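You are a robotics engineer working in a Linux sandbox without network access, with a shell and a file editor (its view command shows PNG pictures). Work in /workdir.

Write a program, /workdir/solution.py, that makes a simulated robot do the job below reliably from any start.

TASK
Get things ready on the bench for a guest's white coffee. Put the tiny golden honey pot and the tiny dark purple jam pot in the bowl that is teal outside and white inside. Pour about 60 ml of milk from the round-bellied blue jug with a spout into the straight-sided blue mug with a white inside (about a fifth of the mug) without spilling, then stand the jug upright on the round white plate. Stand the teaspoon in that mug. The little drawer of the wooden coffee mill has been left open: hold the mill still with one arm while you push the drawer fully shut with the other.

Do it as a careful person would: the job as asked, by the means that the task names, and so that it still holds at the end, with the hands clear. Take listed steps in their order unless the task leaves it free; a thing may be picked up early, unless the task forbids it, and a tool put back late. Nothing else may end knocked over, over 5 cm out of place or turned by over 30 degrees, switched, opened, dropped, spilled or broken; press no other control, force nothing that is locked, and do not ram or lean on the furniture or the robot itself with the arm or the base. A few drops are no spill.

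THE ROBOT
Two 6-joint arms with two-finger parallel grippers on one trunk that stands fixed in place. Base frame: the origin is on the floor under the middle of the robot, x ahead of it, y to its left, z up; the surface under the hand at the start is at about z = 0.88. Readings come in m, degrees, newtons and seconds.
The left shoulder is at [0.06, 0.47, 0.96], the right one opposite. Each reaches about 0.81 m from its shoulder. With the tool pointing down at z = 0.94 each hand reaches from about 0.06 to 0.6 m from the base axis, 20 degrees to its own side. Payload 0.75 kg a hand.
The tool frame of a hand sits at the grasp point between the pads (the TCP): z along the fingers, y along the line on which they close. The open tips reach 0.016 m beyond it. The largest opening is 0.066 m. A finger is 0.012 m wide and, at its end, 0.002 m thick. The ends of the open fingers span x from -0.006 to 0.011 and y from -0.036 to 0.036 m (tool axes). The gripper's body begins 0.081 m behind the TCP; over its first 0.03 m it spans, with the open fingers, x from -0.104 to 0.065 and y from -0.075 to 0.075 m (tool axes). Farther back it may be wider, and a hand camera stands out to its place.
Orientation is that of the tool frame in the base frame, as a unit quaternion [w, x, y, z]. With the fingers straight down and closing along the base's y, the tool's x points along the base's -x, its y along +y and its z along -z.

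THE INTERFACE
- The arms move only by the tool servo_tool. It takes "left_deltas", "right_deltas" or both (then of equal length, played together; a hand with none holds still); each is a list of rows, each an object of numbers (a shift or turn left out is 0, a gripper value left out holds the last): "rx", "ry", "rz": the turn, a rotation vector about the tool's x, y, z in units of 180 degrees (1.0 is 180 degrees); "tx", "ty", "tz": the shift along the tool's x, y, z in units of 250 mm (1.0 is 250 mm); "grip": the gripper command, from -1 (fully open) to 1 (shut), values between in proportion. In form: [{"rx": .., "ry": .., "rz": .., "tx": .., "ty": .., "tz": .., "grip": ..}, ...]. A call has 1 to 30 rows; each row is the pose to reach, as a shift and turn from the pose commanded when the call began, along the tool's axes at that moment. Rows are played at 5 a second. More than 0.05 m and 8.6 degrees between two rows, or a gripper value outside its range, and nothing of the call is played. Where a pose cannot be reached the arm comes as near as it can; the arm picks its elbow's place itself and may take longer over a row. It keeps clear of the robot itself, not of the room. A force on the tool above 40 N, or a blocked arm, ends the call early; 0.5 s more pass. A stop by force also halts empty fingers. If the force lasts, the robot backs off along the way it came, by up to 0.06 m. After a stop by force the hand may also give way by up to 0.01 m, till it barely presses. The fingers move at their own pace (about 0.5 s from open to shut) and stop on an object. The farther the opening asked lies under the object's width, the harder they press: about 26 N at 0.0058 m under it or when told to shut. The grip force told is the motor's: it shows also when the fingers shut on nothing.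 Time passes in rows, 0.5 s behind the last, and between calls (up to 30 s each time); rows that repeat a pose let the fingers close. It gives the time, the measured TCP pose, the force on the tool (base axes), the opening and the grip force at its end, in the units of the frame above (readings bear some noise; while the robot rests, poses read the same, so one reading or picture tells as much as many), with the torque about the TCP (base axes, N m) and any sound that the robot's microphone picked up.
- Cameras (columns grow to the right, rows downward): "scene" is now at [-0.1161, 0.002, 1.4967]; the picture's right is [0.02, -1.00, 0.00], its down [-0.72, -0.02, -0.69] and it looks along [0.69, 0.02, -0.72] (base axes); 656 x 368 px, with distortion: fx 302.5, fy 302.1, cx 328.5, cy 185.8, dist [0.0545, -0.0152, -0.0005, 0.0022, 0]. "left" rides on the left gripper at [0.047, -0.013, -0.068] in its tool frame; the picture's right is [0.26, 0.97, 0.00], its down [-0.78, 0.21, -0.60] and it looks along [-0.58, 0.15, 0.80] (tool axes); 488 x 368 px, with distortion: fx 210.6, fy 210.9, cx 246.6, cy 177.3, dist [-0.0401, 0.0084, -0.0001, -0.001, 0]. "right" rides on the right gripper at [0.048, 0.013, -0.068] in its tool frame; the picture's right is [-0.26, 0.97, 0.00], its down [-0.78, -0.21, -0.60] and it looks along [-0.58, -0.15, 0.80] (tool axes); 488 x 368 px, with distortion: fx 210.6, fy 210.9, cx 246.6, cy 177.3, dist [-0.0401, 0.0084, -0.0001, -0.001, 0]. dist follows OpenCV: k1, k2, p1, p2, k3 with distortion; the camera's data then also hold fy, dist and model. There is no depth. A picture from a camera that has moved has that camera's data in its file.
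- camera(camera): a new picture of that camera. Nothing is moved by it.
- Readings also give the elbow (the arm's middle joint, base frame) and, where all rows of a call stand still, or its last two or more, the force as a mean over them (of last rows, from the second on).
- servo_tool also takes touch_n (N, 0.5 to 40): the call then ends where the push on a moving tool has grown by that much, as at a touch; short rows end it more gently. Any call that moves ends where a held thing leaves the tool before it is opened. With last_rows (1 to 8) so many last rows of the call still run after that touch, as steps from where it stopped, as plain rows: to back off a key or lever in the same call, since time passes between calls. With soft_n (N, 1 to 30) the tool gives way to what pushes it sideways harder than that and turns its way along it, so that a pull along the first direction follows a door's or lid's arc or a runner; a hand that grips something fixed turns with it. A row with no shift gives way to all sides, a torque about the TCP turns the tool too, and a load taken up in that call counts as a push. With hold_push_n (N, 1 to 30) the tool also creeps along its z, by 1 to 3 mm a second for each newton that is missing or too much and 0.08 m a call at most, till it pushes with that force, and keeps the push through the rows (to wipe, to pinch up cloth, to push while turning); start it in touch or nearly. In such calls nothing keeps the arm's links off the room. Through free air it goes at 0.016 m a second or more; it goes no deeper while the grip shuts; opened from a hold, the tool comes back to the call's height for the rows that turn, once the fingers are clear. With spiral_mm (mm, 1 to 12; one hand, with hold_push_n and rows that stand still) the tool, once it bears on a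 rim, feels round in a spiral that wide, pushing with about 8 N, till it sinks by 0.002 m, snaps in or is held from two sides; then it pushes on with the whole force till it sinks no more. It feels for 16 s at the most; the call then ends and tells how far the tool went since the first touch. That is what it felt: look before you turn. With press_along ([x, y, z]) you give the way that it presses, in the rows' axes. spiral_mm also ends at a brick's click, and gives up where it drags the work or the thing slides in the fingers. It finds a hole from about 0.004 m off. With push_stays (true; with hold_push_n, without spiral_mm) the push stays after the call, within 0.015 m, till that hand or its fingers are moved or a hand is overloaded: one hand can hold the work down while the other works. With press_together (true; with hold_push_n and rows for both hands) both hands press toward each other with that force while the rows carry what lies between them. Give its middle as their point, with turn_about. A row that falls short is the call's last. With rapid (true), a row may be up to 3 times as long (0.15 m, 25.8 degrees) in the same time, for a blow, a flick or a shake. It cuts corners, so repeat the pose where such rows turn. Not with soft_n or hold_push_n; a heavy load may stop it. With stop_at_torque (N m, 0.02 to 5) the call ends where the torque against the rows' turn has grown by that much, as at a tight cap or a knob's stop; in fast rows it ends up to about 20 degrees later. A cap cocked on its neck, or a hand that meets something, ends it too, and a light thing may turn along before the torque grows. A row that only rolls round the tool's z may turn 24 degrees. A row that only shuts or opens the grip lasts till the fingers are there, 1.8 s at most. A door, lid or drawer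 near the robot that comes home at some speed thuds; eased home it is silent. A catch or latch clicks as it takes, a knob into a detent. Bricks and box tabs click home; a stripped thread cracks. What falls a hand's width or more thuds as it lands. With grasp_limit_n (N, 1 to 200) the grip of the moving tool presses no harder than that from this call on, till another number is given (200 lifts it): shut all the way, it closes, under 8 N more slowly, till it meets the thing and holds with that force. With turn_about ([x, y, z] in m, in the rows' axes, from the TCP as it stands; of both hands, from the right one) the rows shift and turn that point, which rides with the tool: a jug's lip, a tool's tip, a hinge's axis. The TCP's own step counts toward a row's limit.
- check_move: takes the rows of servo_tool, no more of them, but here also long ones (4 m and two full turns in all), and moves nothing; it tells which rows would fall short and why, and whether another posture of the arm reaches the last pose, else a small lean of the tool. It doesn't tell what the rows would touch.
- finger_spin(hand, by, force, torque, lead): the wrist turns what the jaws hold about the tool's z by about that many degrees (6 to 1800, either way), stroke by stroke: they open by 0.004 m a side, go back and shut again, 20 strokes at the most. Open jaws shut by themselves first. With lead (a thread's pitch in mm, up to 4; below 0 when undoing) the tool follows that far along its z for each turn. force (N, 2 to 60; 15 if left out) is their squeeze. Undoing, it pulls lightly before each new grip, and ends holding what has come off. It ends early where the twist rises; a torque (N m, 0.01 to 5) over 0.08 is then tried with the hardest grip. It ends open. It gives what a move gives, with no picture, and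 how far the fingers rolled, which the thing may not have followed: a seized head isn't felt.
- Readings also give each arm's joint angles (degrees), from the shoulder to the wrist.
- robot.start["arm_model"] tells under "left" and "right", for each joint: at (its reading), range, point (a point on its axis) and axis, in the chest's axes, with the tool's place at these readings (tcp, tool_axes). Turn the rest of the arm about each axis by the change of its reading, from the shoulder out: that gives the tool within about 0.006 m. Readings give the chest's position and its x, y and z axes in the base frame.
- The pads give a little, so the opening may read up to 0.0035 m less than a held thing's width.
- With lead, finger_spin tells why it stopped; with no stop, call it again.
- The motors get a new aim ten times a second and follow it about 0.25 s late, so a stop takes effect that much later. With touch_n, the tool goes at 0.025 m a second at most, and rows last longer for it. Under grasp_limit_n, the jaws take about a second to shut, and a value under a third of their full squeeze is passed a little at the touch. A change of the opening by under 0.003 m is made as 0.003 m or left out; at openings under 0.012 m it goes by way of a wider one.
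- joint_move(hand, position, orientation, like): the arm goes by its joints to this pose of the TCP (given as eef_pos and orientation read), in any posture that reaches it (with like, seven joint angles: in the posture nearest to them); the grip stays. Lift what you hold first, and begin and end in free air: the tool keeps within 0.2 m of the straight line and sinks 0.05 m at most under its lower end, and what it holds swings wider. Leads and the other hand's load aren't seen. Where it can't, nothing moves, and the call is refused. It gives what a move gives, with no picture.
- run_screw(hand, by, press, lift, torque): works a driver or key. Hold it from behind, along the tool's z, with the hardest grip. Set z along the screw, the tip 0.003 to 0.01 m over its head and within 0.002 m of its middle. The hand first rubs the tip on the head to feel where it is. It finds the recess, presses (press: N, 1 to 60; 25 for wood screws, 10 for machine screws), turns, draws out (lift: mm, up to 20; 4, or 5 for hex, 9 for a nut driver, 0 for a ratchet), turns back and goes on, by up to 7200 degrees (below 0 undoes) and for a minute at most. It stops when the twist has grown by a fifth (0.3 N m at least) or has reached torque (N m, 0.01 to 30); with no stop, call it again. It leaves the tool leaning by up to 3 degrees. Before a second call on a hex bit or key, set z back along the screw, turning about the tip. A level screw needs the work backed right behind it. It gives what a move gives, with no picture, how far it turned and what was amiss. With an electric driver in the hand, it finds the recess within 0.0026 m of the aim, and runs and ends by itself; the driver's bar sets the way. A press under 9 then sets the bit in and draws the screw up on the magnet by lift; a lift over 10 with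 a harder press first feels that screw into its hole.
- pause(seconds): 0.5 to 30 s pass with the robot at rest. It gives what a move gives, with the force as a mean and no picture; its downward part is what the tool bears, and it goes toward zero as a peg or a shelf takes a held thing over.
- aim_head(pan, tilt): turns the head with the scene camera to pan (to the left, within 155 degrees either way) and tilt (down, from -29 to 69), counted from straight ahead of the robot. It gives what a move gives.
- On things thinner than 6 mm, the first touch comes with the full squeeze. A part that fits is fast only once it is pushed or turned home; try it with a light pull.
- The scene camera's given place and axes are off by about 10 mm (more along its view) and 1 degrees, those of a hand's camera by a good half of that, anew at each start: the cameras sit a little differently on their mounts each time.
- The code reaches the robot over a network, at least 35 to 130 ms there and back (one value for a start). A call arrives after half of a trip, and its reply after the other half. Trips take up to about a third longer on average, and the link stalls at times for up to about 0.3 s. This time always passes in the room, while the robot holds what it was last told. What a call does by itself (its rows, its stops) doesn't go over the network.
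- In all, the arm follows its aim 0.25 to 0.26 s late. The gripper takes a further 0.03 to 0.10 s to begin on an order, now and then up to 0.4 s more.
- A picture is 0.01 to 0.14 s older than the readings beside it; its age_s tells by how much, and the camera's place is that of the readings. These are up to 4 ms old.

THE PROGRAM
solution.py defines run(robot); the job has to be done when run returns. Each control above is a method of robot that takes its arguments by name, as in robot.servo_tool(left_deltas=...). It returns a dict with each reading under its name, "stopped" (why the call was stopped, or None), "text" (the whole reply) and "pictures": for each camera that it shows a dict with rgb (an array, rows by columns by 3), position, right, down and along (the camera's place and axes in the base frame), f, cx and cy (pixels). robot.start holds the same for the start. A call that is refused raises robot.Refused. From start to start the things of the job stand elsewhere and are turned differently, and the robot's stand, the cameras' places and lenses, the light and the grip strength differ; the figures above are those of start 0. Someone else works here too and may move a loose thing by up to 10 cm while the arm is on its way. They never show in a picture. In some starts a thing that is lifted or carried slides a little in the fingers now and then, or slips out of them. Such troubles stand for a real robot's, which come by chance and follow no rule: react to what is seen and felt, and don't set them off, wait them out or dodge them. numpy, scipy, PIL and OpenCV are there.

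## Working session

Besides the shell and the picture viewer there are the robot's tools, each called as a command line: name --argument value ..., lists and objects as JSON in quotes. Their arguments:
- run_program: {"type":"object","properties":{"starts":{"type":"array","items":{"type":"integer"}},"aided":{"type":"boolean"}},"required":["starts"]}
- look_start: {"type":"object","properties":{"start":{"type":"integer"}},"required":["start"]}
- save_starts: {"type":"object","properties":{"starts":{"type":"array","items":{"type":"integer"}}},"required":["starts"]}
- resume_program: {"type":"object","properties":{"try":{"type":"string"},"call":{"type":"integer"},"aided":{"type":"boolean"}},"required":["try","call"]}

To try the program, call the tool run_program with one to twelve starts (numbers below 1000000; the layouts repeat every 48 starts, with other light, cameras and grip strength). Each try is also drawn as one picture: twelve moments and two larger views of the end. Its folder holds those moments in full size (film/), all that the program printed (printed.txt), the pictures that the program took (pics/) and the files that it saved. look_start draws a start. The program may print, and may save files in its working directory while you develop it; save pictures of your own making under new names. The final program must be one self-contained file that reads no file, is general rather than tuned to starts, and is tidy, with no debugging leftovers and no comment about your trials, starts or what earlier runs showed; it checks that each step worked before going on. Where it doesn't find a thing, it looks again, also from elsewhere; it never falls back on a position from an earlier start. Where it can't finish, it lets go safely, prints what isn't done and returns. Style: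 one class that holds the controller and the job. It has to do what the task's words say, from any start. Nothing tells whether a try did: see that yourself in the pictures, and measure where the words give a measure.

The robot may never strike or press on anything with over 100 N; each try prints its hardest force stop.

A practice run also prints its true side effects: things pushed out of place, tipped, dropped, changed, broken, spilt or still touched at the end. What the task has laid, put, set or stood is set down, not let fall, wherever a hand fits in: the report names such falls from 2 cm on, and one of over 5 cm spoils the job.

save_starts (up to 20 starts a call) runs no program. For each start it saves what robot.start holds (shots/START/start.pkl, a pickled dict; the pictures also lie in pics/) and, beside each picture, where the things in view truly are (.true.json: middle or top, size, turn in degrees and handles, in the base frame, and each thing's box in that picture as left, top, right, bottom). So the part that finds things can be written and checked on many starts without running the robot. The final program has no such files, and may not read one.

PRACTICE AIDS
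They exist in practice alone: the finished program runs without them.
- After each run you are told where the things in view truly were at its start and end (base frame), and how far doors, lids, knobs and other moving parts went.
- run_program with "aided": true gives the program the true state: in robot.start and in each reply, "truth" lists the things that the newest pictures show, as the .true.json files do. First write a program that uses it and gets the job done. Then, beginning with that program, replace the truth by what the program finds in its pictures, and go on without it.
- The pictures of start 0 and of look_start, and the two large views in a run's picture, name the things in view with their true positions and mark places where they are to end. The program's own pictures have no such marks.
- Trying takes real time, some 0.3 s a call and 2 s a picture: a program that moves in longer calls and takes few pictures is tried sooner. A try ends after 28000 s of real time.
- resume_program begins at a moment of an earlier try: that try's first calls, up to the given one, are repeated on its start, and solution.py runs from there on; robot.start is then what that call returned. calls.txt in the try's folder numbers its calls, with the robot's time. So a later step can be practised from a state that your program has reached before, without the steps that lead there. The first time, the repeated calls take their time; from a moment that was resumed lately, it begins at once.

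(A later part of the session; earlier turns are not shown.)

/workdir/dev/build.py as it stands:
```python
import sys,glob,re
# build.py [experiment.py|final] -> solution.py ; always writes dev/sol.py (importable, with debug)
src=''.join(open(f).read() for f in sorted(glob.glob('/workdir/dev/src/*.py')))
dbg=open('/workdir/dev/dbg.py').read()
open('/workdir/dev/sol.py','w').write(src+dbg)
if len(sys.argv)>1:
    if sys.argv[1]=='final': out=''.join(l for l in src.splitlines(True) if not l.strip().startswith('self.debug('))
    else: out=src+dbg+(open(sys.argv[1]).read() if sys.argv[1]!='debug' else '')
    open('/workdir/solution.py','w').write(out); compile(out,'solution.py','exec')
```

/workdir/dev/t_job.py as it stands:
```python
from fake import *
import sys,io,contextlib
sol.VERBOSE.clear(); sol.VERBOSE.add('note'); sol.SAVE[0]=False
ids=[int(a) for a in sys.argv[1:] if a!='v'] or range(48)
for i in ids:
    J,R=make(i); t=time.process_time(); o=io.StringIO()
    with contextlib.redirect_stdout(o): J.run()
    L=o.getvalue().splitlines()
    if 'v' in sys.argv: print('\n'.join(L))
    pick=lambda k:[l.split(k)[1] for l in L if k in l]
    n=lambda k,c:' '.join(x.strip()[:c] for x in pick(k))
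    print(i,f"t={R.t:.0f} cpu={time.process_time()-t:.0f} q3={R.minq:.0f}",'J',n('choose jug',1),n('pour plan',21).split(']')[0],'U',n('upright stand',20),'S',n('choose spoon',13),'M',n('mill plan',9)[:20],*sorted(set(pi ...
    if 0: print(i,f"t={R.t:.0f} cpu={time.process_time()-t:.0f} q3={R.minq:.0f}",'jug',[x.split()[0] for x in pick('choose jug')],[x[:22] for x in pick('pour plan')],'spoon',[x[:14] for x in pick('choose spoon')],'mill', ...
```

```bash
cd /workdir; grep -v "^  \[\|settle" runs/050_start225/log.txt | cut -c1-150 | head -90
```

```text
      #1 joint r n=0 t=73.6 p=[0.2787, -0.0632, 0.9675] w=0.0061 g=29.7 F=[2.2, 6.9, -5.3] q=[69, 14, 93, -19, 62, -113] 
      #2 joint l n=0 t=74.4 p=[0.2646, 0.3512, 1.1784] w=0.0659 g=0.0 F=[9.1, -1.3, 8.3] q=[19, -30, 97, 14, 96, -42] 
      #5 servo l n=1 t=75.6 p=[0.2642, 0.3509, 1.1782] w=0.0659 g=0.2 F=[8.0, -2.0, 6.7] q=[19, -30, 98, 14, 96, -42] 
        TRUE lk jug [0.314, -0.059, 0.951] y-168.0 t2
 t=75.6 pour plan 0.0055 [160.   8.] [ 0.405 -0.085  1.106]
 t=75.6 upright stand 0.0074 0.031 36
      #6 servo r n=3 t=77.3 p=[0.2762, -0.1013, 1.005] w=0.0103 g=30.1 F=[5.0, 12.7, -5.4] q=[68, 7, 94, -19, 70, -108] 
        TRUE lk jug [0.287, -0.1, 0.952] y-172.0 t57
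 t=77.3 slid 0.0172 54 {'jug': np.float64(0.92)}
 t=77.3 TROUBLE the jug has slid in the fingers
      #8 servo r n=6 t=81.6 p=[0.3079, -0.0888, 1.0151] w=0.0095 g=30.3 F=[-7.1, -17.2, -8.8] q=[67, 14, 83, -25, 78, -100] 
        TRUE lk jug [0.323, -0.091, 0.965] y174.0 t54
      #9 servo r n=6 t=83.5 p=[0.3398, -0.0746, 1.0349] w=0.0095 g=30.5 F=[-9.3, -20.7, -12.2] q=[67, 22, 69, -30, 87, -92] 
        TRUE lk jug [0.359, -0.08, 0.986] y164.0 t48
      #11 servo r n=1 t=84.7 p=[0.3413, -0.0728, 1.0331] w=0.0095 g=30.2 F=[-8.2, -22.2, -11.1] q=[67, 25, 66, -32, 91, -90] 
        TRUE lk jug [0.362, -0.081, 0.986] y159.0 t46
      #12 servo r n=2 t=85.8 p=[0.3392, -0.069, 1.0064] w=0.0095 g=29.8 F=[0.6, 3.6, 3.8] q=[67, 26, 70, -31, 87, -88] 
        TRUE lk jug [0.359, -0.077, 0.958] y160.0 t47
      #13 servo r n=1 t=86.8 p=[0.3405, -0.0725, 1.0026] w=0.0095 g=30.4 F=[9.0, 22.7, -0.6] q=[67, 26, 70, -32, 87, -87] 
        TRUE lk jug [0.361, -0.081, 0.955] y159.0 t47
      #15 servo r n=1 t=87.9 p=[0.3412, -0.0745, 1.0061] w=0.0095 g=30.2 F=[10.1, 25.0, 0.3] q=[67, 25, 71, -33, 87, -86] 
        TRUE lk jug [0.362, -0.082, 0.959] y159.0 t46
      #16 servo r n=3 t=89.2 p=[0.3416, -0.0738, 0.9937] w=0.0095 g=30.0 F=[3.8, 10.0, 9.8] q=[67, 25, 74, -33, 84, -85] 
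        TRUE lk jug [0.362, -0.082, 0.946] y159.0 t46
      #17 servo r n=28 t=95.5 p=[0.2764, -0.0524, 0.9601] w=0.0095 g=30.2 F=[-0.1, 3.8, 5.0] q=[85, 37, 80, -64, 96, -57] 
        TRUE lk jug [0.32, -0.067, 0.936] y160.0 t9
 t=95.5 set down jug [331.1 -67.4 884.1] [ 0.11 -0.04  0.99]
      #18 servo r n=1 t=96.7 p=[0.2762, -0.0529, 0.9593] w=0.0344 g=0.1 F=[0.7, 3.8, 5.0] q=[85, 37, 80, -64, 96, -57] 
        TRUE lk jug [0.319, -0.067, 0.93] y160.0 t0
      #19 servo r n=6 t=98.6 p=[0.218, -0.0266, 0.9874] w=0.0344 g=0.0 F=[1.5, -21.5, 0.7] q=[92, 39, 70, -62, 105, -60] 
        TRUE lk jug [0.319, -0.067, 0.93] y160.0 t0
      #20 servo r n=19 t=103.1 p=[0.2647, -0.3631, 1.1765] w=0.0344 g=0.1 F=[1.3, 2.0, -9.1] q=[16, -30, 98, 13, 98, -40] 
        TRUE lk jug [0.319, -0.067, 0.93] y160.0 t0
      #21 servo r n=1 t=104.2 p=[0.2645, -0.3633, 1.177] w=0.0659 g=0.1 F=[2.0, 3.3, -7.4] q=[16, -30, 98, 14, 98, -40] 
        TRUE lk jug [0.319, -0.067, 0.93] y160.0 t0
  places plate=[ 411. -356.]/0 bowl=[369. 297.]/0 mug=[ 404. -179.]/-13 jug=[335. -70.]/159 mill=[500.  14.]/-90 drawer=[440.  14.]/-90 honey=[369. 31
 t=104.2 prospects [0.0113 0.0131 0.0117]
 t=104.2 handle grasps [0.0113 0.013  0.0116]
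      #25 servo r n=16 t=109.9 p=[0.2655, -0.0491, 1.0113] w=0.03 g=0.0 F=[-5.5, -19.6, -7.6] q=[73, 21, 73, -21, 86, -82] 
        TRUE lk jug [0.319, -0.067, 0.93] y160.0 t0
      #27 servo r n=1 t=111.0 p=[0.2611, -0.044, 1.0092] w=0.03 g=0.2 F=[-4.6, -20.9, -7.0] q=[73, 22, 72, -21, 87, -82] 
        TRUE lk jug [0.319, -0.067, 0.93] y160.0 t0
      #28 servo r n=3 t=112.4 p=[0.2781, -0.0524, 0.9716] w=0.03 g=0.2 F=[1.1, 3.4, 6.1] q=[71, 23, 78, -21, 80, -81] 
        TRUE lk jug [0.319, -0.067, 0.93] y160.0 t0
      #29 servo r n=1 t=113.3 p=[0.2754, -0.0505, 0.972] w=0.03 g=0.0 F=[0.8, -1.7, -8.7] q=[72, 23, 78, -21, 80, -81] 
        TRUE lk jug [0.319, -0.067, 0.93] y160.0 t0
      #30 servo r n=1 t=114.3 p=[0.2755, -0.0495, 0.9745] w=0.03 g=0.0 F=[-0.5, -3.0, -9.3] q=[72, 23, 78, -21, 80, -81] 
        TRUE lk jug [0.319, -0.067, 0.93] y160.0 t0
      #32 servo r n=3 t=115.8 p=[0.2854, -0.0543, 0.9463] w=0.03 g=0.0 F=[0.7, 3.6, 7.0] q=[70, 24, 81, -21, 75, -81] 
        TRUE lk jug [0.319, -0.067, 0.93] y160.0 t0
      #34 servo r n=1 t=117.2 p=[0.2859, -0.0541, 0.9447] w=0.0059 g=29.6 F=[1.5, 5.3, 7.9] q=[70, 24, 82, -22, 75, -81] 
        TRUE lk jug [0.319, -0.067, 0.93] y160.0 t0
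 t=117.2 gripped jug 0.0059 29.6
      #35 servo r n=3 t=118.5 p=[0.2855, -0.0535, 0.9684] w=0.0059 g=29.8 F=[0.5, 0.9, -13.7] q=[70, 23, 78, -21, 79, -83] 
        TRUE lk jug [0.318, -0.066, 0.953] y160.0 t1
 t=118.5 pour plan 0.0087 [20.  0.] [ 0.369 -0.042  1.144]
 t=118.5 upright stand -0.0066 0.16 27
      #37 servo r n=6 t=121.1 p=[0.2809, -0.0945, 1.023] w=0.0059 g=30.4 F=[0.2, 0.1, -13.9] q=[69, 17, 77, -20, 90, -76] 
        TRUE lk jug [0.311, -0.113, 1.009] y148.0 t1
      #38 servo r n=6 t=123.0 p=[0.2793, -0.1371, 1.0776] w=0.0059 g=29.5 F=[-1.2, 1.3, -12.3] q=[66, 11, 74, -20, 101, -70] 
        TRUE lk jug [0.305, -0.161, 1.064] y136.0 t1
      #39 servo r n=6 t=124.9 p=[0.2818, -0.1705, 1.1063] w=0.0059 g=30.1 F=[1.1, 3.5, 5.6] q=[63, 9, 72, -19, 108, -64] 
        TRUE lk jug [0.302, -0.198, 1.093] y125.0 t1
      #40 servo r n=8 t=127.2 p=[0.3102, -0.188, 1.0648] w=0.0059 g=29.9 F=[1.0, 3.1, 4.0] q=[56, 12, 76, -16, 106, -48] 
        TRUE lk jug [0.32, -0.22, 1.051] y104.0 t0
      #41 servo r n=8 t=129.7 p=[0.3336, -0.2055, 1.0297] w=0.0059 g=30.1 F=[-11.3, -13.5, -10.2] q=[50, 16, 77, -11, 104, -32] 
        TRUE lk jug [0.332, -0.238, 1.016] y83.0 t0
      #42 servo r n=8 t=132.0 p=[0.3431, -0.2136, 1.034] w=0.0059 g=30.2 F=[-14.1, -13.4, -11.0] q=[45, 18, 73, -6, 109, -16] 
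        TRUE lk jug [0.331, -0.243, 1.02] y62.0 t0
      #43 servo r n=8 t=134.3 p=[0.3539, -0.2206, 1.0401] w=0.0059 g=29.8 F=[-17.2, -13.0, -11.6] q=[40, 20, 70, 0, 112, 1] 
        TRUE lk jug [0.333, -0.243, 1.026] y42.0 t0
      #44 servo r n=8 t=136.7 p=[0.3652, -0.2261, 1.0481] w=0.0059 g=30.4 F=[13.6, 9.4, -2.3] q=[35, 19, 68, 7, 112, 19] 
        TRUE lk jug [0.338, -0.239, 1.033] y21.0 t1
      #46 servo r n=7 t=139.3 p=[0.3894, -0.2032, 1.093] w=0.0059 g=30.0 F=[2.4, 0.4, -10.6] q=[38, 18, 60, 2, 107, 25] 
        TRUE lk jug [0.366, -0.212, 1.07] y16.0 t16
      #47 servo r n=6 t=141.2 p=[0.4275, -0.178, 1.1043] w=0.0059 g=30.6 F=[-16.8, -13.4, -14.0] q=[39, 20, 54, -1, 100, 26] 
        TRUE lk jug [0.409, -0.185, 1.075] y15.0 t28
      #48 servo r n=3 t=142.6 p=[0.4803, -0.1575, 1.0869] w=0.0059 g=29.9 F=[-21.3, -16.5, -16.3] q=[38, 29, 43, -2, 96, 21] 
        TRUE lk jug [0.465, -0.164, 1.056] y19.0 t33
      #49 servo r n=3 t=143.9 p=[0.4997, -0.1431, 1.0459] w=0.0059 g=30.4 F=[3.6, 2.1, 4.0] q=[38, 30, 50, -3, 85, 20] 
        TRUE lk jug [0.486, -0.151, 1.014] y21.0 t36
      #51 servo l n=23 t=149.4 p=[0.3655, -0.0472, 1.1455] w=0.0659 g=0.1 F=[-14.1, 20.4, -13.5] q=[55, 26, 46, 16, 67, 143] 
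        TRUE lk jug [0.485, -0.15, 1.012] y21.0 t36
      #53 servo r n=1 t=150.6 p=[0.502, -0.1452, 1.0436] w=0.0059 g=30.3 F=[23.9, 19.2, 5.3] q=[37, 30, 52, -2, 84, 19] 
        TRUE lk jug [0.488, -0.152, 1.012] y21.0 t37
      #54 servo r n=8 t=152.9 p=[0.4827, -0.1539, 1.057] w=0.0059 g=29.3 F=[18.6, 15.7, 1.6] q=[40, 13, 80, -11, 56, 26] 
        TRUE lk jug [0.479, -0.157, 1.021] y21.0 t54
      #55 pause r n=0 t=156.1 p=[0.4825, -0.1532, 1.0568] w=0.0059 g=29.9 F=[15.8, 13.4, -0.2] q=[40, 12, 80, -11, 56, 26] 
        TRUE lk jug [0.478, -0.156, 1.021] y21.0 t55
      #57 servo r n=7 t=158.4 p=[0.5006, -0.1444, 1.0456] w=0.0059 g=30.1 F=[-22.7, -17.4, -14.2] q=[38, 30, 50, -3, 86, 20] 
```

View /workdir/runs/050_start225/film.png

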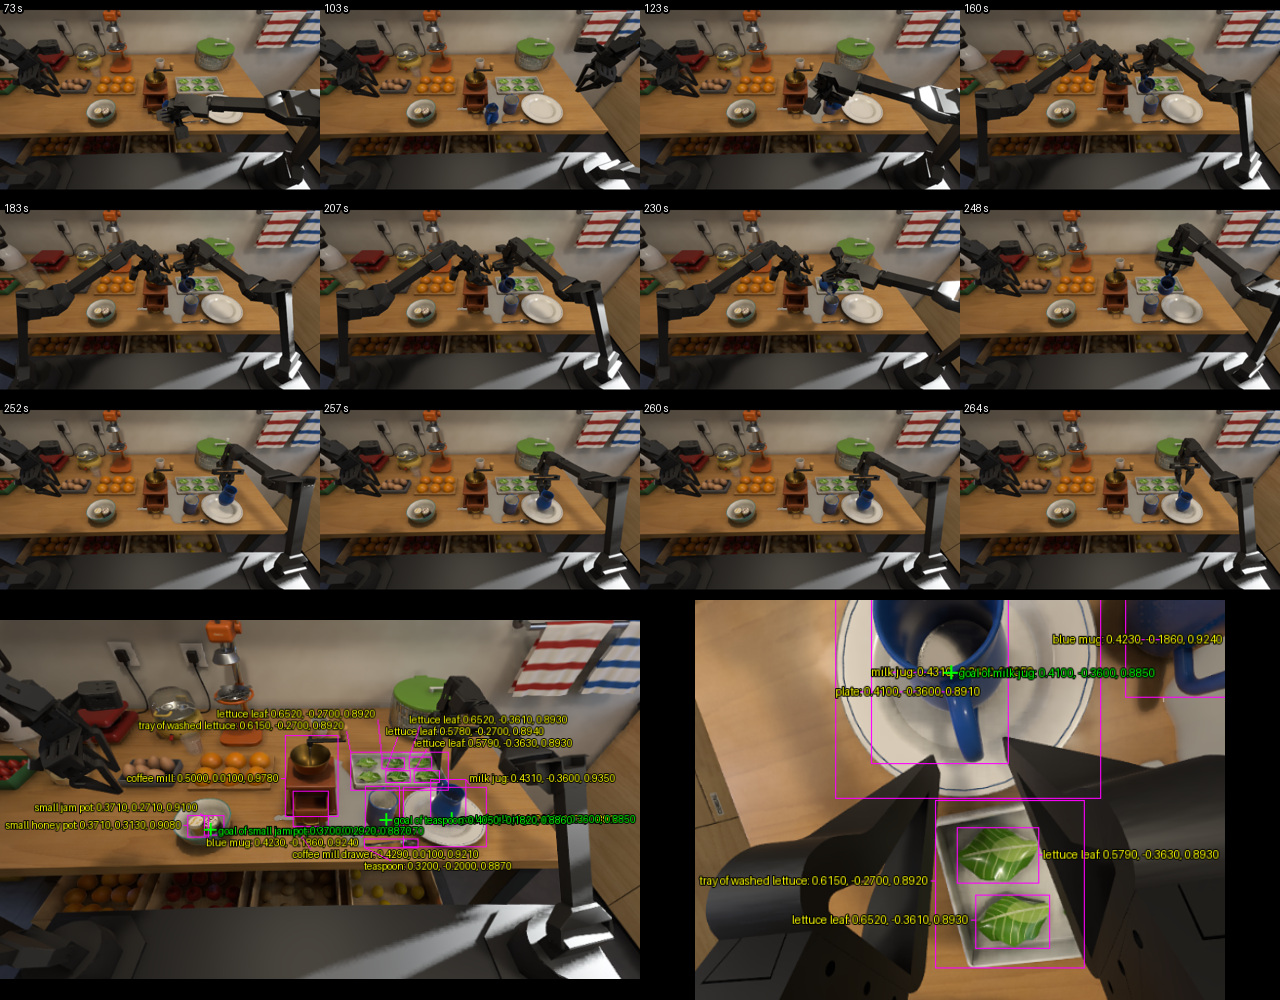

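```bash
cd /workdir/dev
python3 build.py debug; export OMP_NUM_THREADS=1; timeout 550 python3 t_job.py 0 3 10 13 18 23 29 33 37 42 47 2>&1 | cut -c1-150
```

```text
0 t=234 cpu=5 q3=43 J l 0.0123 [160.   8. U 0.0072 0.033 36 S left 0.0384 [ M 0.0264 le 
3 t=248 cpu=4 q3=32 J r 0.0097 [340.   0. U -0.0011 0.094 28 S left 0.0396 [ M 0.0239 le 
10 t=232 cpu=4 q3=41 J l 0.0039 [140.  24. U 0.0053 0.041 38 S left 0.0314 [ M 0.0134 le 
13 t=200 cpu=2 q3=38 J  0.0004 [0. 0. U -0.0039 0.122 31 S right 0.0384  M 0.0218 ri 
18 t=258 cpu=3 q3=42 J r -0.001 [310. -32. U 0.0012 0.047 37 S left 0.0346 [ M 0.0247 le 
23 t=236 cpu=4 q3=35 J l 0.0085 [150.  24. U 0.0065 0.036 38 S left 0.04 [ 0 M 0.0217 le 
29 t=244 cpu=3 q3=42 J l 0.0024 [310. -32. U 0.0048 0.048 38 S left 0.0359 [ M 0.0247 le LIFT jug 0.015 180 [0.005 0.005 0.005 0.001 0.001 0.003] [0.0
33 t=215 cpu=4 q3=44 J  0.0047 [30.  0. U -0.0091 0.185 26 S right 0.0375  M 0.0276 le 
37 t=227 cpu=3 q3=46 J l 0.0124 [160.   8. U 0.0071 0.033 36 S left 0.0414 [ M 0.0186 ri 
42 t=201 cpu=2 q3=33 J  0.0078 [320. -16. U 0.003 0.067 34 S left 0.0378 [ M 0.0197 ri 
47 t=233 cpu=3 q3=31 J l 0.0025 [140.  32. U 0.0056 0.043 38 S left 0.0371 [ M 0.0184 ri 
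```

run_program --starts '[238,239,240,241,242,243,244,245,246,247,248,249]'

```text
start 238: the program ran to its end; ended at 277 s after 227 calls; force stops 0; side effects: none; picture: runs/051_start238/film.png
truly, at the start (base frame, m): small honey pot middle [0.415, 0.132, 0.9], turned -173.0 degrees; bowl top [0.403, 0.342, 0.887], turned -153.0 degrees; small jam pot middle [0.49, 0.178, 0.9], turned -163.0 degrees; milk jug middle [0.428, -0.02, 0.93], turned 0.0 degrees; blue mug middle [0.461, -0.13, 0.924], turned 180.0 degrees; plate top [0.444, -0.392, 0.885], turned 10.0 degrees; coffee mill middle [0.55, 0.06, 0.978], turned -90.0 degrees; coffee mill drawer middle [0.479, 0.06, 0.921], slid to 0.06 (shut 0.0, open 0.075); teaspoon middle [0.37, -0.15, 0.887], turned -90.0 degrees; coffee mill crank middle [0.55, 0.0, 1.101], turned to 0.0 degrees (shut 0.0, open 360.0); teal breakfast bowl middle [0.403, 0.342, 0.911], turned -153.0 degrees; plate middle [0.444, -0.392, 0.891], turned 10.0 degrees
truly, at the end (base frame, m): small honey pot middle [0.417, 0.329, 0.908], turned -158.0 degrees; bowl top [0.403, 0.342, 0.887], turned -153.0 degrees; small jam pot middle [0.387, 0.356, 0.91], turned 91.0 degrees; milk jug middle [0.46, -0.407, 0.935], turned -59.0 degrees; blue mug middle [0.461, -0.13, 0.924], turned -180.0 degrees; plate top [0.444, -0.392, 0.885], turned 10.0 degrees; coffee mill middle [0.552, 0.061, 0.978], turned -88.0 degrees; coffee mill drawer middle [0.542, 0.06, 0.921], slid to 0.0 (shut 0.0, open 0.075); teaspoon middle [0.454, -0.13, 0.952], turned -11.0 degrees; mug top [0.48, -0.13, 0.886], turned -180.0 degrees; teal breakfast bowl middle [0.403, 0.342, 0.911], turned -153.0 degrees; plate middle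 [0.444, -0.392, 0.891], turned 10.0 degrees; orange half middle [0.629, 0.321, 0.912], turned -67.0 degrees; orange half middle [0.63, 0.403, 0.912], turned 58.0 degrees
truly, parts that move: coffee mill drawer slides from 0 (shut) to 75 (open) mm: 60 at the start, -0 to 60 on the way, 0 at the end; coffee mill crank turns from 0 (shut) to 360 (open) degrees: 0 at the start, 0 to 0 on the way, -0 at the end
The mug holds about 57 ml of milk.
All done.

start 239: the program ran to its end; ended at 278 s after 219 calls; force stops 0; side effects: none; picture: runs/051_start239/film.png
truly, at the start (base frame, m): small honey pot middle [0.344, 0.368, 0.9], turned 88.0 degrees; bowl top [0.379, 0.491, 0.887], turned 101.0 degrees; small jam pot middle [0.433, 0.181, 0.9], turned -177.0 degrees; milk jug middle [0.428, 0.03, 0.93], turned 0.0 degrees; blue mug middle [0.466, -0.071, 0.924], turned -170.0 degrees; plate top [0.46, -0.26, 0.885], turned 0.0 degrees; coffee mill middle [0.603, 0.114, 0.978], turned -125.0 degrees; coffee mill drawer middle [0.545, 0.154, 0.921], slid to 0.06 (shut 0.0, open 0.075); teaspoon middle [0.37, -0.1, 0.887], turned -90.0 degrees; coffee mill crank middle [0.569, 0.064, 1.101], turned to 0.0 degrees (shut 0.0, open 360.0); plate middle [0.46, -0.26, 0.891], turned 0.0 degrees; teal breakfast bowl middle [0.379, 0.491, 0.911], turned 101.0 degrees
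truly, at the end (base frame, m): small honey pot middle [0.366, 0.505, 0.908], turned 104.0 degrees; bowl top [0.379, 0.491, 0.887], turned 101.0 degrees; small jam pot middle [0.394, 0.476, 0.91], turned -42.0 degrees; milk jug middle [0.454, -0.248, 0.935], turned 121.0 degrees; blue mug middle [0.466, -0.071, 0.924], turned -170.0 degrees; plate top [0.46, -0.26, 0.885], turned 0.0 degrees; coffee mill middle [0.606, 0.112, 0.978], turned -125.0 degrees; coffee mill drawer middle [0.597, 0.119, 0.921], slid to 0.0 (shut 0.0, open 0.075); teaspoon middle [0.462, -0.082, 0.951], turned 28.0 degrees; mug top [0.484, -0.068, 0.886], turned -170.0 degrees; teal breakfast bowl middle [0.379, 0.491, 0.911], turned 101.0 degrees; plate middle [0.46, -0.26, 0.891], turned 0.0 degrees; coffee mill crank middle [0.571, 0.063, 1.101], turned to 0.2 degrees (shut 0.0, open 360.0); orange half middle [0.629, 0.371, 0.912], turned -67.0 degrees; orange half middle [0.631, 0.288, 0.912], turned 8.0 degrees
truly, parts that move: coffee mill drawer slides from 0 (shut) to 75 (open) mm: 60 at the start, -0 to 60 on the way, 0 at the end; coffee mill crank turns from 0 (shut) to 360 (open) degrees: 0 at the start, 0 to 0.2 on the way, 0.2 at the end
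The mug holds about 57 ml of milk.
All done.

start 240: the program ran to its end; ended at 301 s after 252 calls; force stops 0; side effects: none; picture: runs/051_start240/film.png
truly, at the start (base frame, m): small honey pot middle [0.404, 0.206, 0.9], turned -120.0 degrees; bowl top [0.385, 0.44, 0.887], turned 82.0 degrees; small jam pot middle [0.434, 0.305, 0.9], turned -142.0 degrees; milk jug middle [0.275, 0.084, 0.93], turned 44.0 degrees; blue mug middle [0.385, -0.109, 0.924], turned -5.0 degrees; plate top [0.333, -0.389, 0.885], turned 92.0 degrees; coffee mill middle [0.553, 0.026, 0.978], turned -101.0 degrees; coffee mill drawer middle [0.484, 0.04, 0.921], slid to 0.06 (shut 0.0, open 0.075); teaspoon middle [0.27, -0.15, 0.887], turned -90.0 degrees; mug top [0.366, -0.107, 0.886], turned -5.0 degrees; coffee mill crank middle [0.541, -0.033, 1.101], turned to 0.0 degrees (shut 0.0, open 360.0); lettuce leaf middle [0.527, -0.128, 0.894], turned -92.0 degrees; lettuce leaf middle [0.528, -0.22, 0.894], turned -89.0 degrees; orange half middle [0.531, 0.238, 0.912], turned 8.0 degrees; plate middle [0.333, -0.389, 0.891], turned 92.0 degrees; tray of washed lettuce middle [0.565, -0.22, 0.892], turned -90.0 degrees
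truly, at the end (base frame, m): small honey pot middle [0.385, 0.459, 0.907], turned -90.0 degrees; bowl top [0.385, 0.44, 0.887], turned 82.0 degrees; small jam pot middle [0.386, 0.419, 0.91], turned -112.0 degrees; milk jug middle [0.324, -0.375, 0.935], turned 122.0 degrees; blue mug middle [0.385, -0.109, 0.924], turned -5.0 degrees; plate top [0.333, -0.389, 0.885], turned 92.0 degrees; coffee mill middle [0.555, 0.025, 0.978], turned -100.0 degrees; coffee mill drawer middle [0.544, 0.027, 0.921], slid to 0.0 (shut 0.0, open 0.075); teaspoon middle [0.34, -0.104, 0.953], turned -20.0 degrees; mug top [0.366, -0.107, 0.886], turned -5.0 degrees; plate middle [0.333, -0.389, 0.891], turned 92.0 degrees; teal breakfast bowl middle [0.385, 0.44, 0.911], turned 82.0 degrees; orange half middle [0.529, 0.321, 0.912], turned -67.0 degrees; orange half middle [0.53, 0.403, 0.912], turned 58.0 degrees; lettuce leaf middle [0.529, -0.313, 0.893], turned -90.0 degrees; orange half middle [0.531, 0.238, 0.912], turned 8.0 degrees
truly, parts that move: coffee mill drawer slides from 0 (shut) to 75 (open) mm: 60 at the start, -0 to 60 on the way, 0 at the end; coffee mill crank turns from 0 (shut) to 360 (open) degrees: 0 at the start, 0 to 0 on the way, -0 at the end
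At 100 s: the jug has slid in the fingers.
The mug holds about 56 ml of milk.
All done.

start 241: the program ran to its end; ended at 260 s after 211 calls; force stops 0; side effects: none; picture: runs/051_start241/film.png
truly, at the start (base frame, m): small honey pot middle [0.358, 0.284, 0.9], turned -17.0 degrees; bowl top [0.404, 0.412, 0.887], turned -100.0 degrees; small jam pot middle [0.409, 0.148, 0.9], turned 147.0 degrees; milk jug middle [0.317, 0.026, 0.93], turned -170.0 degrees; blue mug middle [0.434, -0.085, 0.924], turned 179.0 degrees; plate top [0.391, -0.314, 0.885], turned -86.0 degrees; coffee mill middle [0.581, 0.107, 0.978], turned -64.0 degrees; coffee mill drawer middle [0.518, 0.075, 0.921], slid to 0.06 (shut 0.0, open 0.075); teaspoon middle [0.338, -0.11, 0.887], turned -92.0 degrees; mug top [0.453, -0.085, 0.886], turned 179.0 degrees; plate middle [0.391, -0.314, 0.891], turned -86.0 degrees; coffee mill crank middle [0.608, 0.053, 1.101], turned to 0.0 degrees (shut 0.0, open 360.0); teal breakfast bowl middle [0.404, 0.412, 0.911], turned -100.0 degrees; orange half middle [0.581, 0.288, 0.912], turned 8.0 degrees; orange half middle [0.579, 0.371, 0.912], turned -67.0 degrees; lettuce leaf middle [0.579, -0.263, 0.893], turned -90.0 degrees
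truly, at the end (base frame, m): small honey pot middle [0.418, 0.399, 0.908], turned -1.0 degrees; bowl top [0.404, 0.412, 0.887], turned -100.0 degrees; small jam pot middle [0.391, 0.428, 0.909], turned 161.0 degrees; milk jug middle [0.384, -0.302, 0.935], turned 120.0 degrees; blue mug middle [0.434, -0.085, 0.924], turned 179.0 degrees; plate top [0.391, -0.314, 0.885], turned -86.0 degrees; coffee mill middle [0.581, 0.107, 0.978], turned -67.0 degrees; coffee mill drawer middle [0.571, 0.103, 0.921], slid to 0.0 (shut 0.0, open 0.075); teaspoon middle [0.429, -0.082, 0.951], turned -12.0 degrees; mug top [0.453, -0.085, 0.886], turned 179.0 degrees; teal breakfast bowl middle [0.404, 0.412, 0.911], turned -100.0 degrees; plate middle [0.391, -0.314, 0.891], turned -86.0 degrees; orange half middle [0.579, 0.371, 0.912], turned -67.0 degrees; orange half middle [0.581, 0.288, 0.912], turned 8.0 degrees; orange half middle [0.58, 0.453, 0.912], turned 58.0 degrees; lettuce leaf middle [0.579, -0.263, 0.893], turned -90.0 degrees
truly, parts that move: coffee mill drawer slides from 0 (shut) to 75 (open) mm: 60 at the start, -0 to 62.3 on the way, 0 at the end; coffee mill crank turns from 0 (shut) to 360 (open) degrees: 0 at the start, 0 to 0.3 on the way, 0.3 at the end
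The mug holds about 59 ml of milk.
All done.

start 242: the program ran to its end; ended at 285 s after 228 calls; force stops 0; side effects: none; picture: runs/051_start242/film.png
truly, at the start (base frame, m): small honey pot middle [0.428, 0.118, 0.9], turned -155.0 degrees; bowl top [0.407, 0.38, 0.887], turned 129.0 degrees; small jam pot middle [0.512, 0.236, 0.9], turned 154.0 degrees; milk jug middle [0.38, 0.003, 0.93], turned -76.0 degrees; blue mug middle [0.461, -0.13, 0.924], turned 180.0 degrees; plate top [0.414, -0.426, 0.885], turned 94.0 degrees; coffee mill middle [0.573, 0.057, 0.978], turned -62.0 degrees; coffee mill drawer middle [0.51, 0.024, 0.921], slid to 0.06 (shut 0.0, open 0.075); teaspoon middle [0.38, -0.249, 0.887], turned 174.0 degrees; teal breakfast bowl middle [0.407, 0.38, 0.911], turned 129.0 degrees; coffee mill crank middle [0.601, 0.004, 1.101], turned to 0.0 degrees (shut 0.0, open 360.0); orange half middle [0.63, 0.403, 0.912], turned 58.0 degrees; egg middle [0.629, 0.552, 0.91], turned 161.0 degrees; plate middle [0.414, -0.426, 0.891], turned 94.0 degrees; orange half middle [0.629, 0.321, 0.912], turned -67.0 degrees; egg middle [0.644, 0.594, 0.91], turned 95.0 degrees
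truly, at the end (base frame, m): small honey pot middle [0.422, 0.366, 0.908], turned -140.0 degrees; bowl top [0.407, 0.38, 0.887], turned 129.0 degrees; small jam pot middle [0.394, 0.395, 0.909], turned -177.0 degrees; milk jug middle [0.43, -0.436, 0.935], turned -44.0 degrees; blue mug middle [0.461, -0.13, 0.924], turned 180.0 degrees; plate top [0.414, -0.426, 0.885], turned 94.0 degrees; coffee mill middle [0.575, 0.061, 0.978], turned -58.0 degrees; coffee mill drawer middle [0.566, 0.056, 0.921], slid to 0.0 (shut 0.0, open 0.075); teaspoon middle [0.476, -0.154, 0.951], turned 71.0 degrees; mug top [0.48, -0.13, 0.886], turned 180.0 degrees; teal breakfast bowl middle [0.407, 0.38, 0.911], turned 129.0 degrees; plate middle [0.414, -0.426, 0.891], turned 94.0 degrees
truly, parts that move: coffee mill drawer slides from 0 (shut) to 75 (open) mm: 60 at the start, -0 to 60.1 on the way, 0 at the end; coffee mill crank turns from 0 (shut) to 360 (open) degrees: 0 at the start, -0.3 to 0 on the way, -0.3 at the end
At 40 s: the jam is not where it was.
The mug holds about 59 ml of milk.
All done.

start 243: the program ran to its end; ended at 299 s after 242 calls; force stops 0; side effects: none; picture: runs/051_start243/film.png
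truly, at the start (base frame, m): small honey pot middle [0.375, 0.299, 0.9], turned 166.0 degrees; bowl top [0.362, 0.439, 0.887], turned 68.0 degrees; small jam pot middle [0.318, 0.138, 0.9], turned -79.0 degrees; milk jug middle [0.328, -0.02, 0.93], turned 0.0 degrees; blue mug middle [0.381, -0.139, 0.924], turned -171.0 degrees; plate top [0.36, -0.31, 0.885], turned 0.0 degrees; coffee mill middle [0.505, 0.061, 0.978], turned -25.0 degrees; coffee mill drawer middle [0.475, -0.003, 0.921], slid to 0.06 (shut 0.0, open 0.075); teaspoon middle [0.27, -0.15, 0.887], turned -90.0 degrees; mug top [0.399, -0.136, 0.886], turned -171.0 degrees; coffee mill crank middle [0.56, 0.036, 1.101], turned to 0.0 degrees (shut 0.0, open 360.0); plate middle [0.36, -0.31, 0.891], turned 0.0 degrees; lettuce leaf middle [0.527, -0.128, 0.894], turned -92.0 degrees; orange half middle [0.531, 0.238, 0.912], turned 8.0 degrees; lettuce leaf middle [0.528, -0.22, 0.894], turned -89.0 degrees; tray of washed lettuce middle [0.565, -0.22, 0.892], turned -90.0 degrees
truly, at the end (base frame, m): small honey pot middle [0.349, 0.453, 0.908], turned -178.0 degrees; bowl top [0.362, 0.439, 0.887], turned 69.0 degrees; small jam pot middle [0.379, 0.426, 0.91], turned -67.0 degrees; milk jug middle [0.379, -0.302, 0.935], turned 17.0 degrees; blue mug middle [0.381, -0.139, 0.924], turned -171.0 degrees; coffee mill middle [0.506, 0.063, 0.978], turned -23.0 degrees; coffee mill drawer middle [0.502, 0.053, 0.921], slid to 0.0 (shut 0.0, open 0.075); teaspoon middle [0.389, -0.159, 0.951], turned 51.0 degrees; mug top [0.399, -0.136, 0.886], turned -171.0 degrees; teal breakfast bowl middle [0.362, 0.439, 0.911], turned 69.0 degrees; plate middle [0.36, -0.31, 0.891], turned 0.0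 degrees; orange half middle [0.529, 0.321, 0.912], turned -67.0 degrees; orange half middle [0.53, 0.403, 0.912], turned 58.0 degrees; lettuce leaf middle [0.529, -0.313, 0.893], turned -90.0 degrees; orange half middle [0.531, 0.238, 0.912], turned 8.0 degrees; lettuce leaf middle [0.528, -0.22, 0.894], turned -89.0 degrees
truly, parts that move: coffee mill drawer slides from 0 (shut) to 75 (open) mm: 60 at the start, -0 to 60 on the way, 0 at the end; coffee mill crank turns from 0 (shut) to 360 (open) degrees: 0 at the start, -0.1 to 0 on the way, -0.1 at the end
The mug holds about 63 ml of milk.
All done.

start 244: the program ran to its end; ended at 281 s after 221 calls; force stops 0; side effects: none; picture: runs/051_start244/film.png
truly, at the start (base frame, m): small honey pot middle [0.443, 0.238, 0.9], turned 45.0 degrees; bowl top [0.43, 0.42, 0.887], turned -5.0 degrees; small jam pot middle [0.454, 0.168, 0.9], turned 79.0 degrees; milk jug middle [0.369, 0.004, 0.93], turned -144.0 degrees; blue mug middle [0.451, -0.161, 0.924], turned 2.0 degrees; plate top [0.41, -0.36, 0.885], turned 0.0 degrees; coffee mill middle [0.581, 0.005, 0.978], turned -63.0 degrees; coffee mill drawer middle [0.518, -0.027, 0.921], slid to 0.06 (shut 0.0, open 0.075); teaspoon middle [0.32, -0.2, 0.887], turned -90.0 degrees; mug top [0.432, -0.162, 0.886], turned 2.0 degrees; coffee mill crank middle [0.609, -0.049, 1.101], turned to 0.0 degrees (shut 0.0, open 360.0); plate middle [0.41, -0.36, 0.891], turned 0.0 degrees; orange half middle [0.581, 0.188, 0.912], turned 8.0 degrees; lettuce leaf middle [0.577, -0.178, 0.894], turned -92.0 degrees; orange half middle [0.579, 0.271, 0.912], turned -67.0 degrees; teal breakfast bowl middle [0.43, 0.42, 0.911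], turned -5.0 degrees
truly, at the end (base frame, m): small honey pot middle [0.417, 0.406, 0.907], turned 91.0 degrees; bowl top [0.43, 0.42, 0.887], turned -5.0 degrees; small jam pot middle [0.444, 0.435, 0.908], turned 95.0 degrees; milk jug middle [0.428, -0.37, 0.935], turned -31.0 degrees; blue mug middle [0.45, -0.161, 0.924], turned 0.0 degrees; plate top [0.41, -0.36, 0.885], turned 0.0 degrees; coffee mill middle [0.588, 0.004, 0.978], turned -58.0 degrees; coffee mill drawer middle [0.579, -0.001, 0.921], slid to 0.0 (shut 0.0, open 0.075); teaspoon middle [0.441, -0.152, 0.943], turned -141.0 degrees; mug top [0.432, -0.161, 0.886], turned 0.0 degrees; plate middle [0.41, -0.36, 0.891], turned 0.0 degrees; teal breakfast bowl middle [0.43, 0.42, 0.911], turned -5.0 degrees; orange half middle [0.58, 0.353, 0.912], turned 58.0 degrees; lettuce leaf middle [0.579, -0.363, 0.893], turned -90.0 degrees; orange half middle [0.579, 0.271, 0.912], turned -67.0 degrees; lettuce leaf middle [0.578, -0.27, 0.894], turned -89.0 degrees
truly, parts that move: coffee mill drawer slides from 0 (shut) to 75 (open) mm: 60 at the start, -0 to 60 on the way, 0 at the end; coffee mill crank turns from 0 (shut) to 360 (open) degrees: 0 at the start, 0 to 0.3 on the way, 0.3 at the end
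At 15 s: the honey is not where it was.
The mug holds about 61 ml of milk.
All done.

start 245: the program ran to its end; ended at 358 s after 272 calls; force stops 0; side effects: none; picture: runs/051_start245/film.png
truly, at the start (base frame, m): small honey pot middle [0.439, 0.269, 0.9], turned 179.0 degrees; bowl top [0.455, 0.435, 0.887], turned 96.0 degrees; small jam pot middle [0.512, 0.223, 0.9], turned 54.0 degrees; milk jug middle [0.428, -0.02, 0.93], turned 0.0 degrees; blue mug middle [0.461, -0.13, 0.924], turned 180.0 degrees; plate top [0.46, -0.31, 0.885], turned 0.0 degrees; coffee mill middle [0.55, 0.06, 0.978], turned -90.0 degrees; coffee mill drawer middle [0.479, 0.06, 0.921], slid to 0.06 (shut 0.0, open 0.075); teaspoon middle [0.37, -0.15, 0.887], turned -90.0 degrees; coffee mill crank middle [0.55, 0.0, 1.101], turned to 0.0 degrees (shut 0.0, open 360.0); plate middle [0.46, -0.31, 0.891], turned 0.0 degrees; lettuce leaf middle [0.627, -0.128, 0.894], turned -92.0 degrees
truly, at the end (base frame, m): small honey pot middle [0.442, 0.451, 0.909], turned -135.0 degrees; bowl top [0.455, 0.435, 0.887], turned 97.0 degrees; small jam pot middle [0.471, 0.423, 0.908], turned 37.0 degrees; milk jug middle [0.382, -0.036, 0.93], turned -160.0 degrees; blue mug middle [0.461, -0.13, 0.924], turned 180.0 degrees; plate top [0.46, -0.31, 0.885], turned 0.0 degrees; coffee mill middle [0.553, 0.061, 0.978], turned -88.0 degrees; coffee mill drawer middle [0.542, 0.061, 0.921], slid to 0.0 (shut 0.0, open 0.075); teaspoon middle [0.37, -0.15, 0.887], turned -90.0 degrees; teal breakfast bowl middle [0.455, 0.435, 0.911], turned 97.0 degrees; plate middle [0.46, -0.31, 0.891], turned 0.0 degrees; orange half middle [0.629, 0.321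, 0.912], turned -67.0 degrees; orange half middle [0.63, 0.403, 0.912], turned 58.0 degrees
truly, parts that move: coffee mill drawer slides from 0 (shut) to 75 (open) mm: 60 at the start, -0 to 60 on the way, 0 at the end; coffee mill crank turns from 0 (shut) to 360 (open) degrees: 0 at the start, 0 to 0 on the way, 0 at the end
The mug holds about 57 ml of milk.
At 173 s: the jug has slid in the fingers.
At 268 s: there is no room to set the jug down.
At 295 s: no hand has room to move the spoon.
Not done: stand the jug on the plate; stand the teaspoon in the mug.

start 246: the program ran to its end; ended at 364 s after 272 calls; force stops 0; side effects: none; picture: runs/051_start246/film.png
truly, at the start (base frame, m): small honey pot middle [0.386, 0.167, 0.9], turned -42.0 degrees; bowl top [0.382, 0.412, 0.887], turned 175.0 degrees; small jam pot middle [0.519, 0.236, 0.9], turned -101.0 degrees; milk jug middle [0.382, 0.012, 0.93], turned 131.0 degrees; blue mug middle [0.461, -0.13, 0.924], turned 180.0 degrees; plate top [0.46, -0.31, 0.885], turned 0.0 degrees; coffee mill middle [0.55, 0.06, 0.978], turned -90.0 degrees; coffee mill drawer middle [0.479, 0.06, 0.921], slid to 0.06 (shut 0.0, open 0.075); teaspoon middle [0.37, -0.15, 0.887], turned -90.0 degrees; coffee mill crank middle [0.55, 0.0, 1.101], turned to 0.0 degrees (shut 0.0, open 360.0); plate middle [0.46, -0.31, 0.891], turned 0.0 degrees; teal breakfast bowl middle [0.382, 0.412, 0.911], turned 175.0 degrees
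truly, at the end (base frame, m): small honey pot middle [0.383, 0.431, 0.908], turned -10.0 degrees; bowl top [0.382, 0.412, 0.887], turned 175.0 degrees; small jam pot middle [0.379, 0.392, 0.909], turned -46.0 degrees; milk jug middle [0.471, -0.326, 0.935], turned -60.0 degrees; blue mug middle [0.461, -0.13, 0.924], turned 180.0 degrees; plate top [0.46, -0.31, 0.885], turned 0.0 degrees; coffee mill middle [0.554, 0.059, 0.978], turned -88.0 degrees; coffee mill drawer middle [0.543, 0.059, 0.921], slid to 0.0 (shut 0.0, open 0.075); teaspoon middle [0.478, -0.156, 0.952], turned 80.0 degrees; mug top [0.48, -0.13, 0.886], turned 180.0 degrees; teal breakfast bowl middle [0.382, 0.412, 0.911], turned 175.0 degrees; plate middle [0.46, -0.31, 0.891], turned 0.0 degrees
truly, parts that move: coffee mill drawer slides from 0 (shut) to 75 (open) mm: 60 at the start, -0 to 60 on the way, 0 at the end; coffee mill crank turns from 0 (shut) to 360 (open) degrees: 0 at the start, 0 to 0 on the way, -0 at the end
The mug holds about 61 ml of milk.
At 244 s: the spoon is not where it was.
All done.

start 247: the program ran to its end; ended at 124 s after 117 calls; force stops 0; side effects: none; picture: runs/051_start247/film.png
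truly, at the start (base frame, m): small honey pot middle [0.579, 0.21, 0.9], turned -73.0 degrees; bowl top [0.474, 0.439, 0.887], turned -25.0 degrees; small jam pot middle [0.475, 0.136, 0.9], turned 97.0 degrees; milk jug middle [0.423, 0.035, 0.93], turned 23.0 degrees; blue mug middle [0.511, -0.13, 0.924], turned 180.0 degrees; plate top [0.51, -0.31, 0.885], turned 0.0 degrees; coffee mill middle [0.6, 0.06, 0.978], turned -90.0 degrees; coffee mill drawer middle [0.529, 0.06, 0.921], slid to 0.06 (shut 0.0, open 0.075); teaspoon middle [0.42, -0.15, 0.887], turned -90.0 degrees; mug top [0.53, -0.13, 0.886], turned 180.0 degrees; coffee mill crank middle [0.6, 0.0, 1.101], turned to 0.0 degrees (shut 0.0, open 360.0); plate middle [0.51, -0.31, 0.891], turned 0.0 degrees
truly, at the end (base frame, m): small honey pot middle [0.494, 0.439, 0.908], turned -44.0 degrees; bowl top [0.474, 0.439, 0.887], turned -25.0 degrees; small jam pot middle [0.453, 0.437, 0.91], turned -22.0 degrees; milk jug middle [0.423, 0.035, 0.93], turned 23.0 degrees; blue mug middle [0.511, -0.13, 0.924], turned 180.0 degrees; plate top [0.51, -0.31, 0.885], turned 0.0 degrees; coffee mill middle [0.6, 0.06, 0.978], turned -90.0 degrees; coffee mill drawer middle [0.529, 0.06, 0.921], slid to 0.06 (shut 0.0, open 0.075); teaspoon middle [0.506, -0.138, 0.953], turned 25.0 degrees; mug top [0.53, -0.13, 0.886], turned 180.0 degrees; teal breakfast bowl middle [0.474, 0.439, 0.911], turned -25.0 degrees; plate middle [0.51, -0.31, 0.891], turned 0.0 degrees
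truly, parts that move: coffee mill drawer slides from 0 (shut) to 75 (open) mm: 60 at the start, 60 to 60 on the way, 60 at the end; coffee mill crank turns from 0 (shut) to 360 (open) degrees: 0 at the start, 0 to 0 on the way, 0 at the end
At 67 s: the handles of the jug and the drawer are hooked into each other.
At 67 s: the handles of the jug and the drawer are hooked into each other.
At 118 s: the handles of the jug and the drawer are hooked into each other.
Not done: pour the milk; stand the jug on the plate; shut the mill's drawer.

start 248: the program ran to its end; ended at 287 s after 241 calls; force stops 0; side effects: none; picture: runs/051_start248/film.png
truly, at the start (base frame, m): small honey pot middle [0.361, 0.178, 0.9], turned 163.0 degrees; bowl top [0.322, 0.455, 0.887], turned 136.0 degrees; small jam pot middle [0.299, 0.209, 0.9], turned 91.0 degrees; milk jug middle [0.322, 0.005, 0.93], turned 133.0 degrees; blue mug middle [0.363, -0.134, 0.924], turned 14.0 degrees; plate top [0.326, -0.435, 0.885], turned -26.0 degrees; coffee mill middle [0.539, 0.052, 0.978], turned -124.0 degrees; coffee mill drawer middle [0.48, 0.091, 0.921], slid to 0.06 (shut 0.0, open 0.075); teaspoon middle [0.27, -0.15, 0.887], turned -90.0 degrees; mug top [0.345, -0.139, 0.886], turned 14.0 degrees; plate middle [0.326, -0.435, 0.891], turned -26.0 degrees; coffee mill crank middle [0.506, 0.002, 1.101], turned to 0.0 degrees (shut 0.0, open 360.0); lettuce leaf middle [0.529, -0.313, 0.893], turned -90.0 degrees; orange half middle [0.531, 0.238, 0.912], turned 8.0 degrees; orange half middle [0.529, 0.321, 0.912], turned -67.0 degrees; lettuce leaf middle [0.528, -0.22, 0.894], turned -89.0 degrees
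truly, at the end (base frame, m): small honey pot middle [0.302, 0.456, 0.908], turned -136.0 degrees; bowl top [0.322, 0.455, 0.887], turned 136.0 degrees; small jam pot middle [0.344, 0.457, 0.91], turned 118.0 degrees; milk jug middle [0.345, -0.429, 0.935], turned 15.0 degrees; blue mug middle [0.363, -0.134, 0.924], turned 15.0 degrees; plate top [0.326, -0.435, 0.885], turned -26.0 degrees; coffee mill middle [0.539, 0.052, 0.978], turned -124.0 degrees; coffee mill drawer middle [0.53, 0.058, 0.921], slid to 0.0 (shut 0.0, open 0.075); teaspoon middle [0.348, -0.165, 0.952], turned 107.0 degrees; teal breakfast bowl middle [0.322, 0.455, 0.911], turned 136.0 degrees; plate middle [0.326, -0.435, 0.891], turned -26.0 degrees; orange half middle [0.529, 0.321, 0.912], turned -67.0 degrees; orange half middle [0.53, 0.403, 0.912], turned 58.0 degrees; lettuce leaf middle [0.529, -0.313, 0.893], turned -90.0 degrees; orange half middle [0.531, 0.238, 0.912], turned 8.0 degrees; lettuce leaf middle [0.528, -0.22, 0.894], turned -89.0 degrees
truly, parts that move: coffee mill drawer slides from 0 (shut) to 75 (open) mm: 60 at the start, -0 to 60 on the way, 0 at the end; coffee mill crank turns from 0 (shut) to 360 (open) degrees: 0 at the start, 0 to 0.1 on the way, 0.1 at the end
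The mug holds about 70 ml of milk.
All done.

start 249: the program ran to its end; ended at 275 s after 231 calls; force stops 0; side effects: none; picture: runs/051_start249/film.png
truly, at the start (base frame, m): small honey pot middle [0.297, 0.028, 0.9], turned -36.0 degrees; bowl top [0.415, 0.302, 0.887], turned 42.0 degrees; small jam pot middle [0.381, 0.112, 0.9], turned -101.0 degrees; milk jug middle [0.331, -0.07, 0.93], turned 9.0 degrees; blue mug middle [0.426, -0.175, 0.924], turned 5.0 degrees; plate top [0.41, -0.36, 0.885], turned 0.0 degrees; coffee mill middle [0.5, 0.01, 0.978], turned -90.0 degrees; coffee mill drawer middle [0.429, 0.01, 0.921], slid to 0.06 (shut 0.0, open 0.075); teaspoon middle [0.32, -0.2, 0.887], turned -90.0 degrees; mug top [0.407, -0.177, 0.886], turned 5.0 degrees; coffee mill crank middle [0.5, -0.05, 1.101], turned to 0.0 degrees (shut 0.0, open 360.0); teal breakfast bowl middle [0.415, 0.302, 0.911], turned 42.0 degrees; plate middle [0.41, -0.36, 0.891], turned 0.0 degrees; orange half middle [0.581, 0.188, 0.912], turned 8.0 degrees; lettuce leaf middle [0.577, -0.178, 0.894], turned -92.0 degrees; orange half middle [0.579, 0.271, 0.912], turned -67.0 degrees
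truly, at the end (base frame, m): small honey pot middle [0.414, 0.322, 0.908], turned 22.0 degrees; bowl top [0.415, 0.302, 0.887], turned 43.0 degrees; small jam pot middle [0.416, 0.282, 0.909], turned -97.0 degrees; milk jug middle [0.431, -0.368, 0.935], turned -29.0 degrees; blue mug middle [0.426, -0.175, 0.924], turned 5.0 degrees; plate top [0.41, -0.36, 0.885], turned 0.0 degrees; coffee mill middle [0.502, 0.009, 0.978], turned -89.0 degrees; coffee mill drawer middle [0.491, 0.009, 0.921], slid to 0.0 (shut 0.0, open 0.075); teaspoon middle [0.403, -0.202, 0.952], turned 84.0 degrees; mug top [0.407, -0.177, 0.886], turned 5.0 degrees; teal breakfast bowl middle [0.415, 0.302, 0.911], turned 43.0 degrees; plate middle [0.41, -0.36, 0.891], turned 0.0 degrees; coffee mill crank middle [0.503, -0.051, 1.101], turned to -0.0 degrees (shut 0.0, open 360.0); orange half middle [0.58, 0.353, 0.912], turned 58.0 degrees; lettuce leaf middle [0.579, -0.363, 0.893], turned -90.0 degrees; orange half middle [0.579, 0.271, 0.912], turned -67.0 degrees
truly, parts that move: coffee mill drawer slides from 0 (shut) to 75 (open) mm: 60 at the start, -0 to 60 on the way, 0 at the end; coffee mill crank turns from 0 (shut) to 360 (open) degrees: 0 at the start, 0 to 0 on the way, -0 at the end
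At 18 s: the honey is not where it was.
The mug holds about 57 ml of milk.
All done.
```

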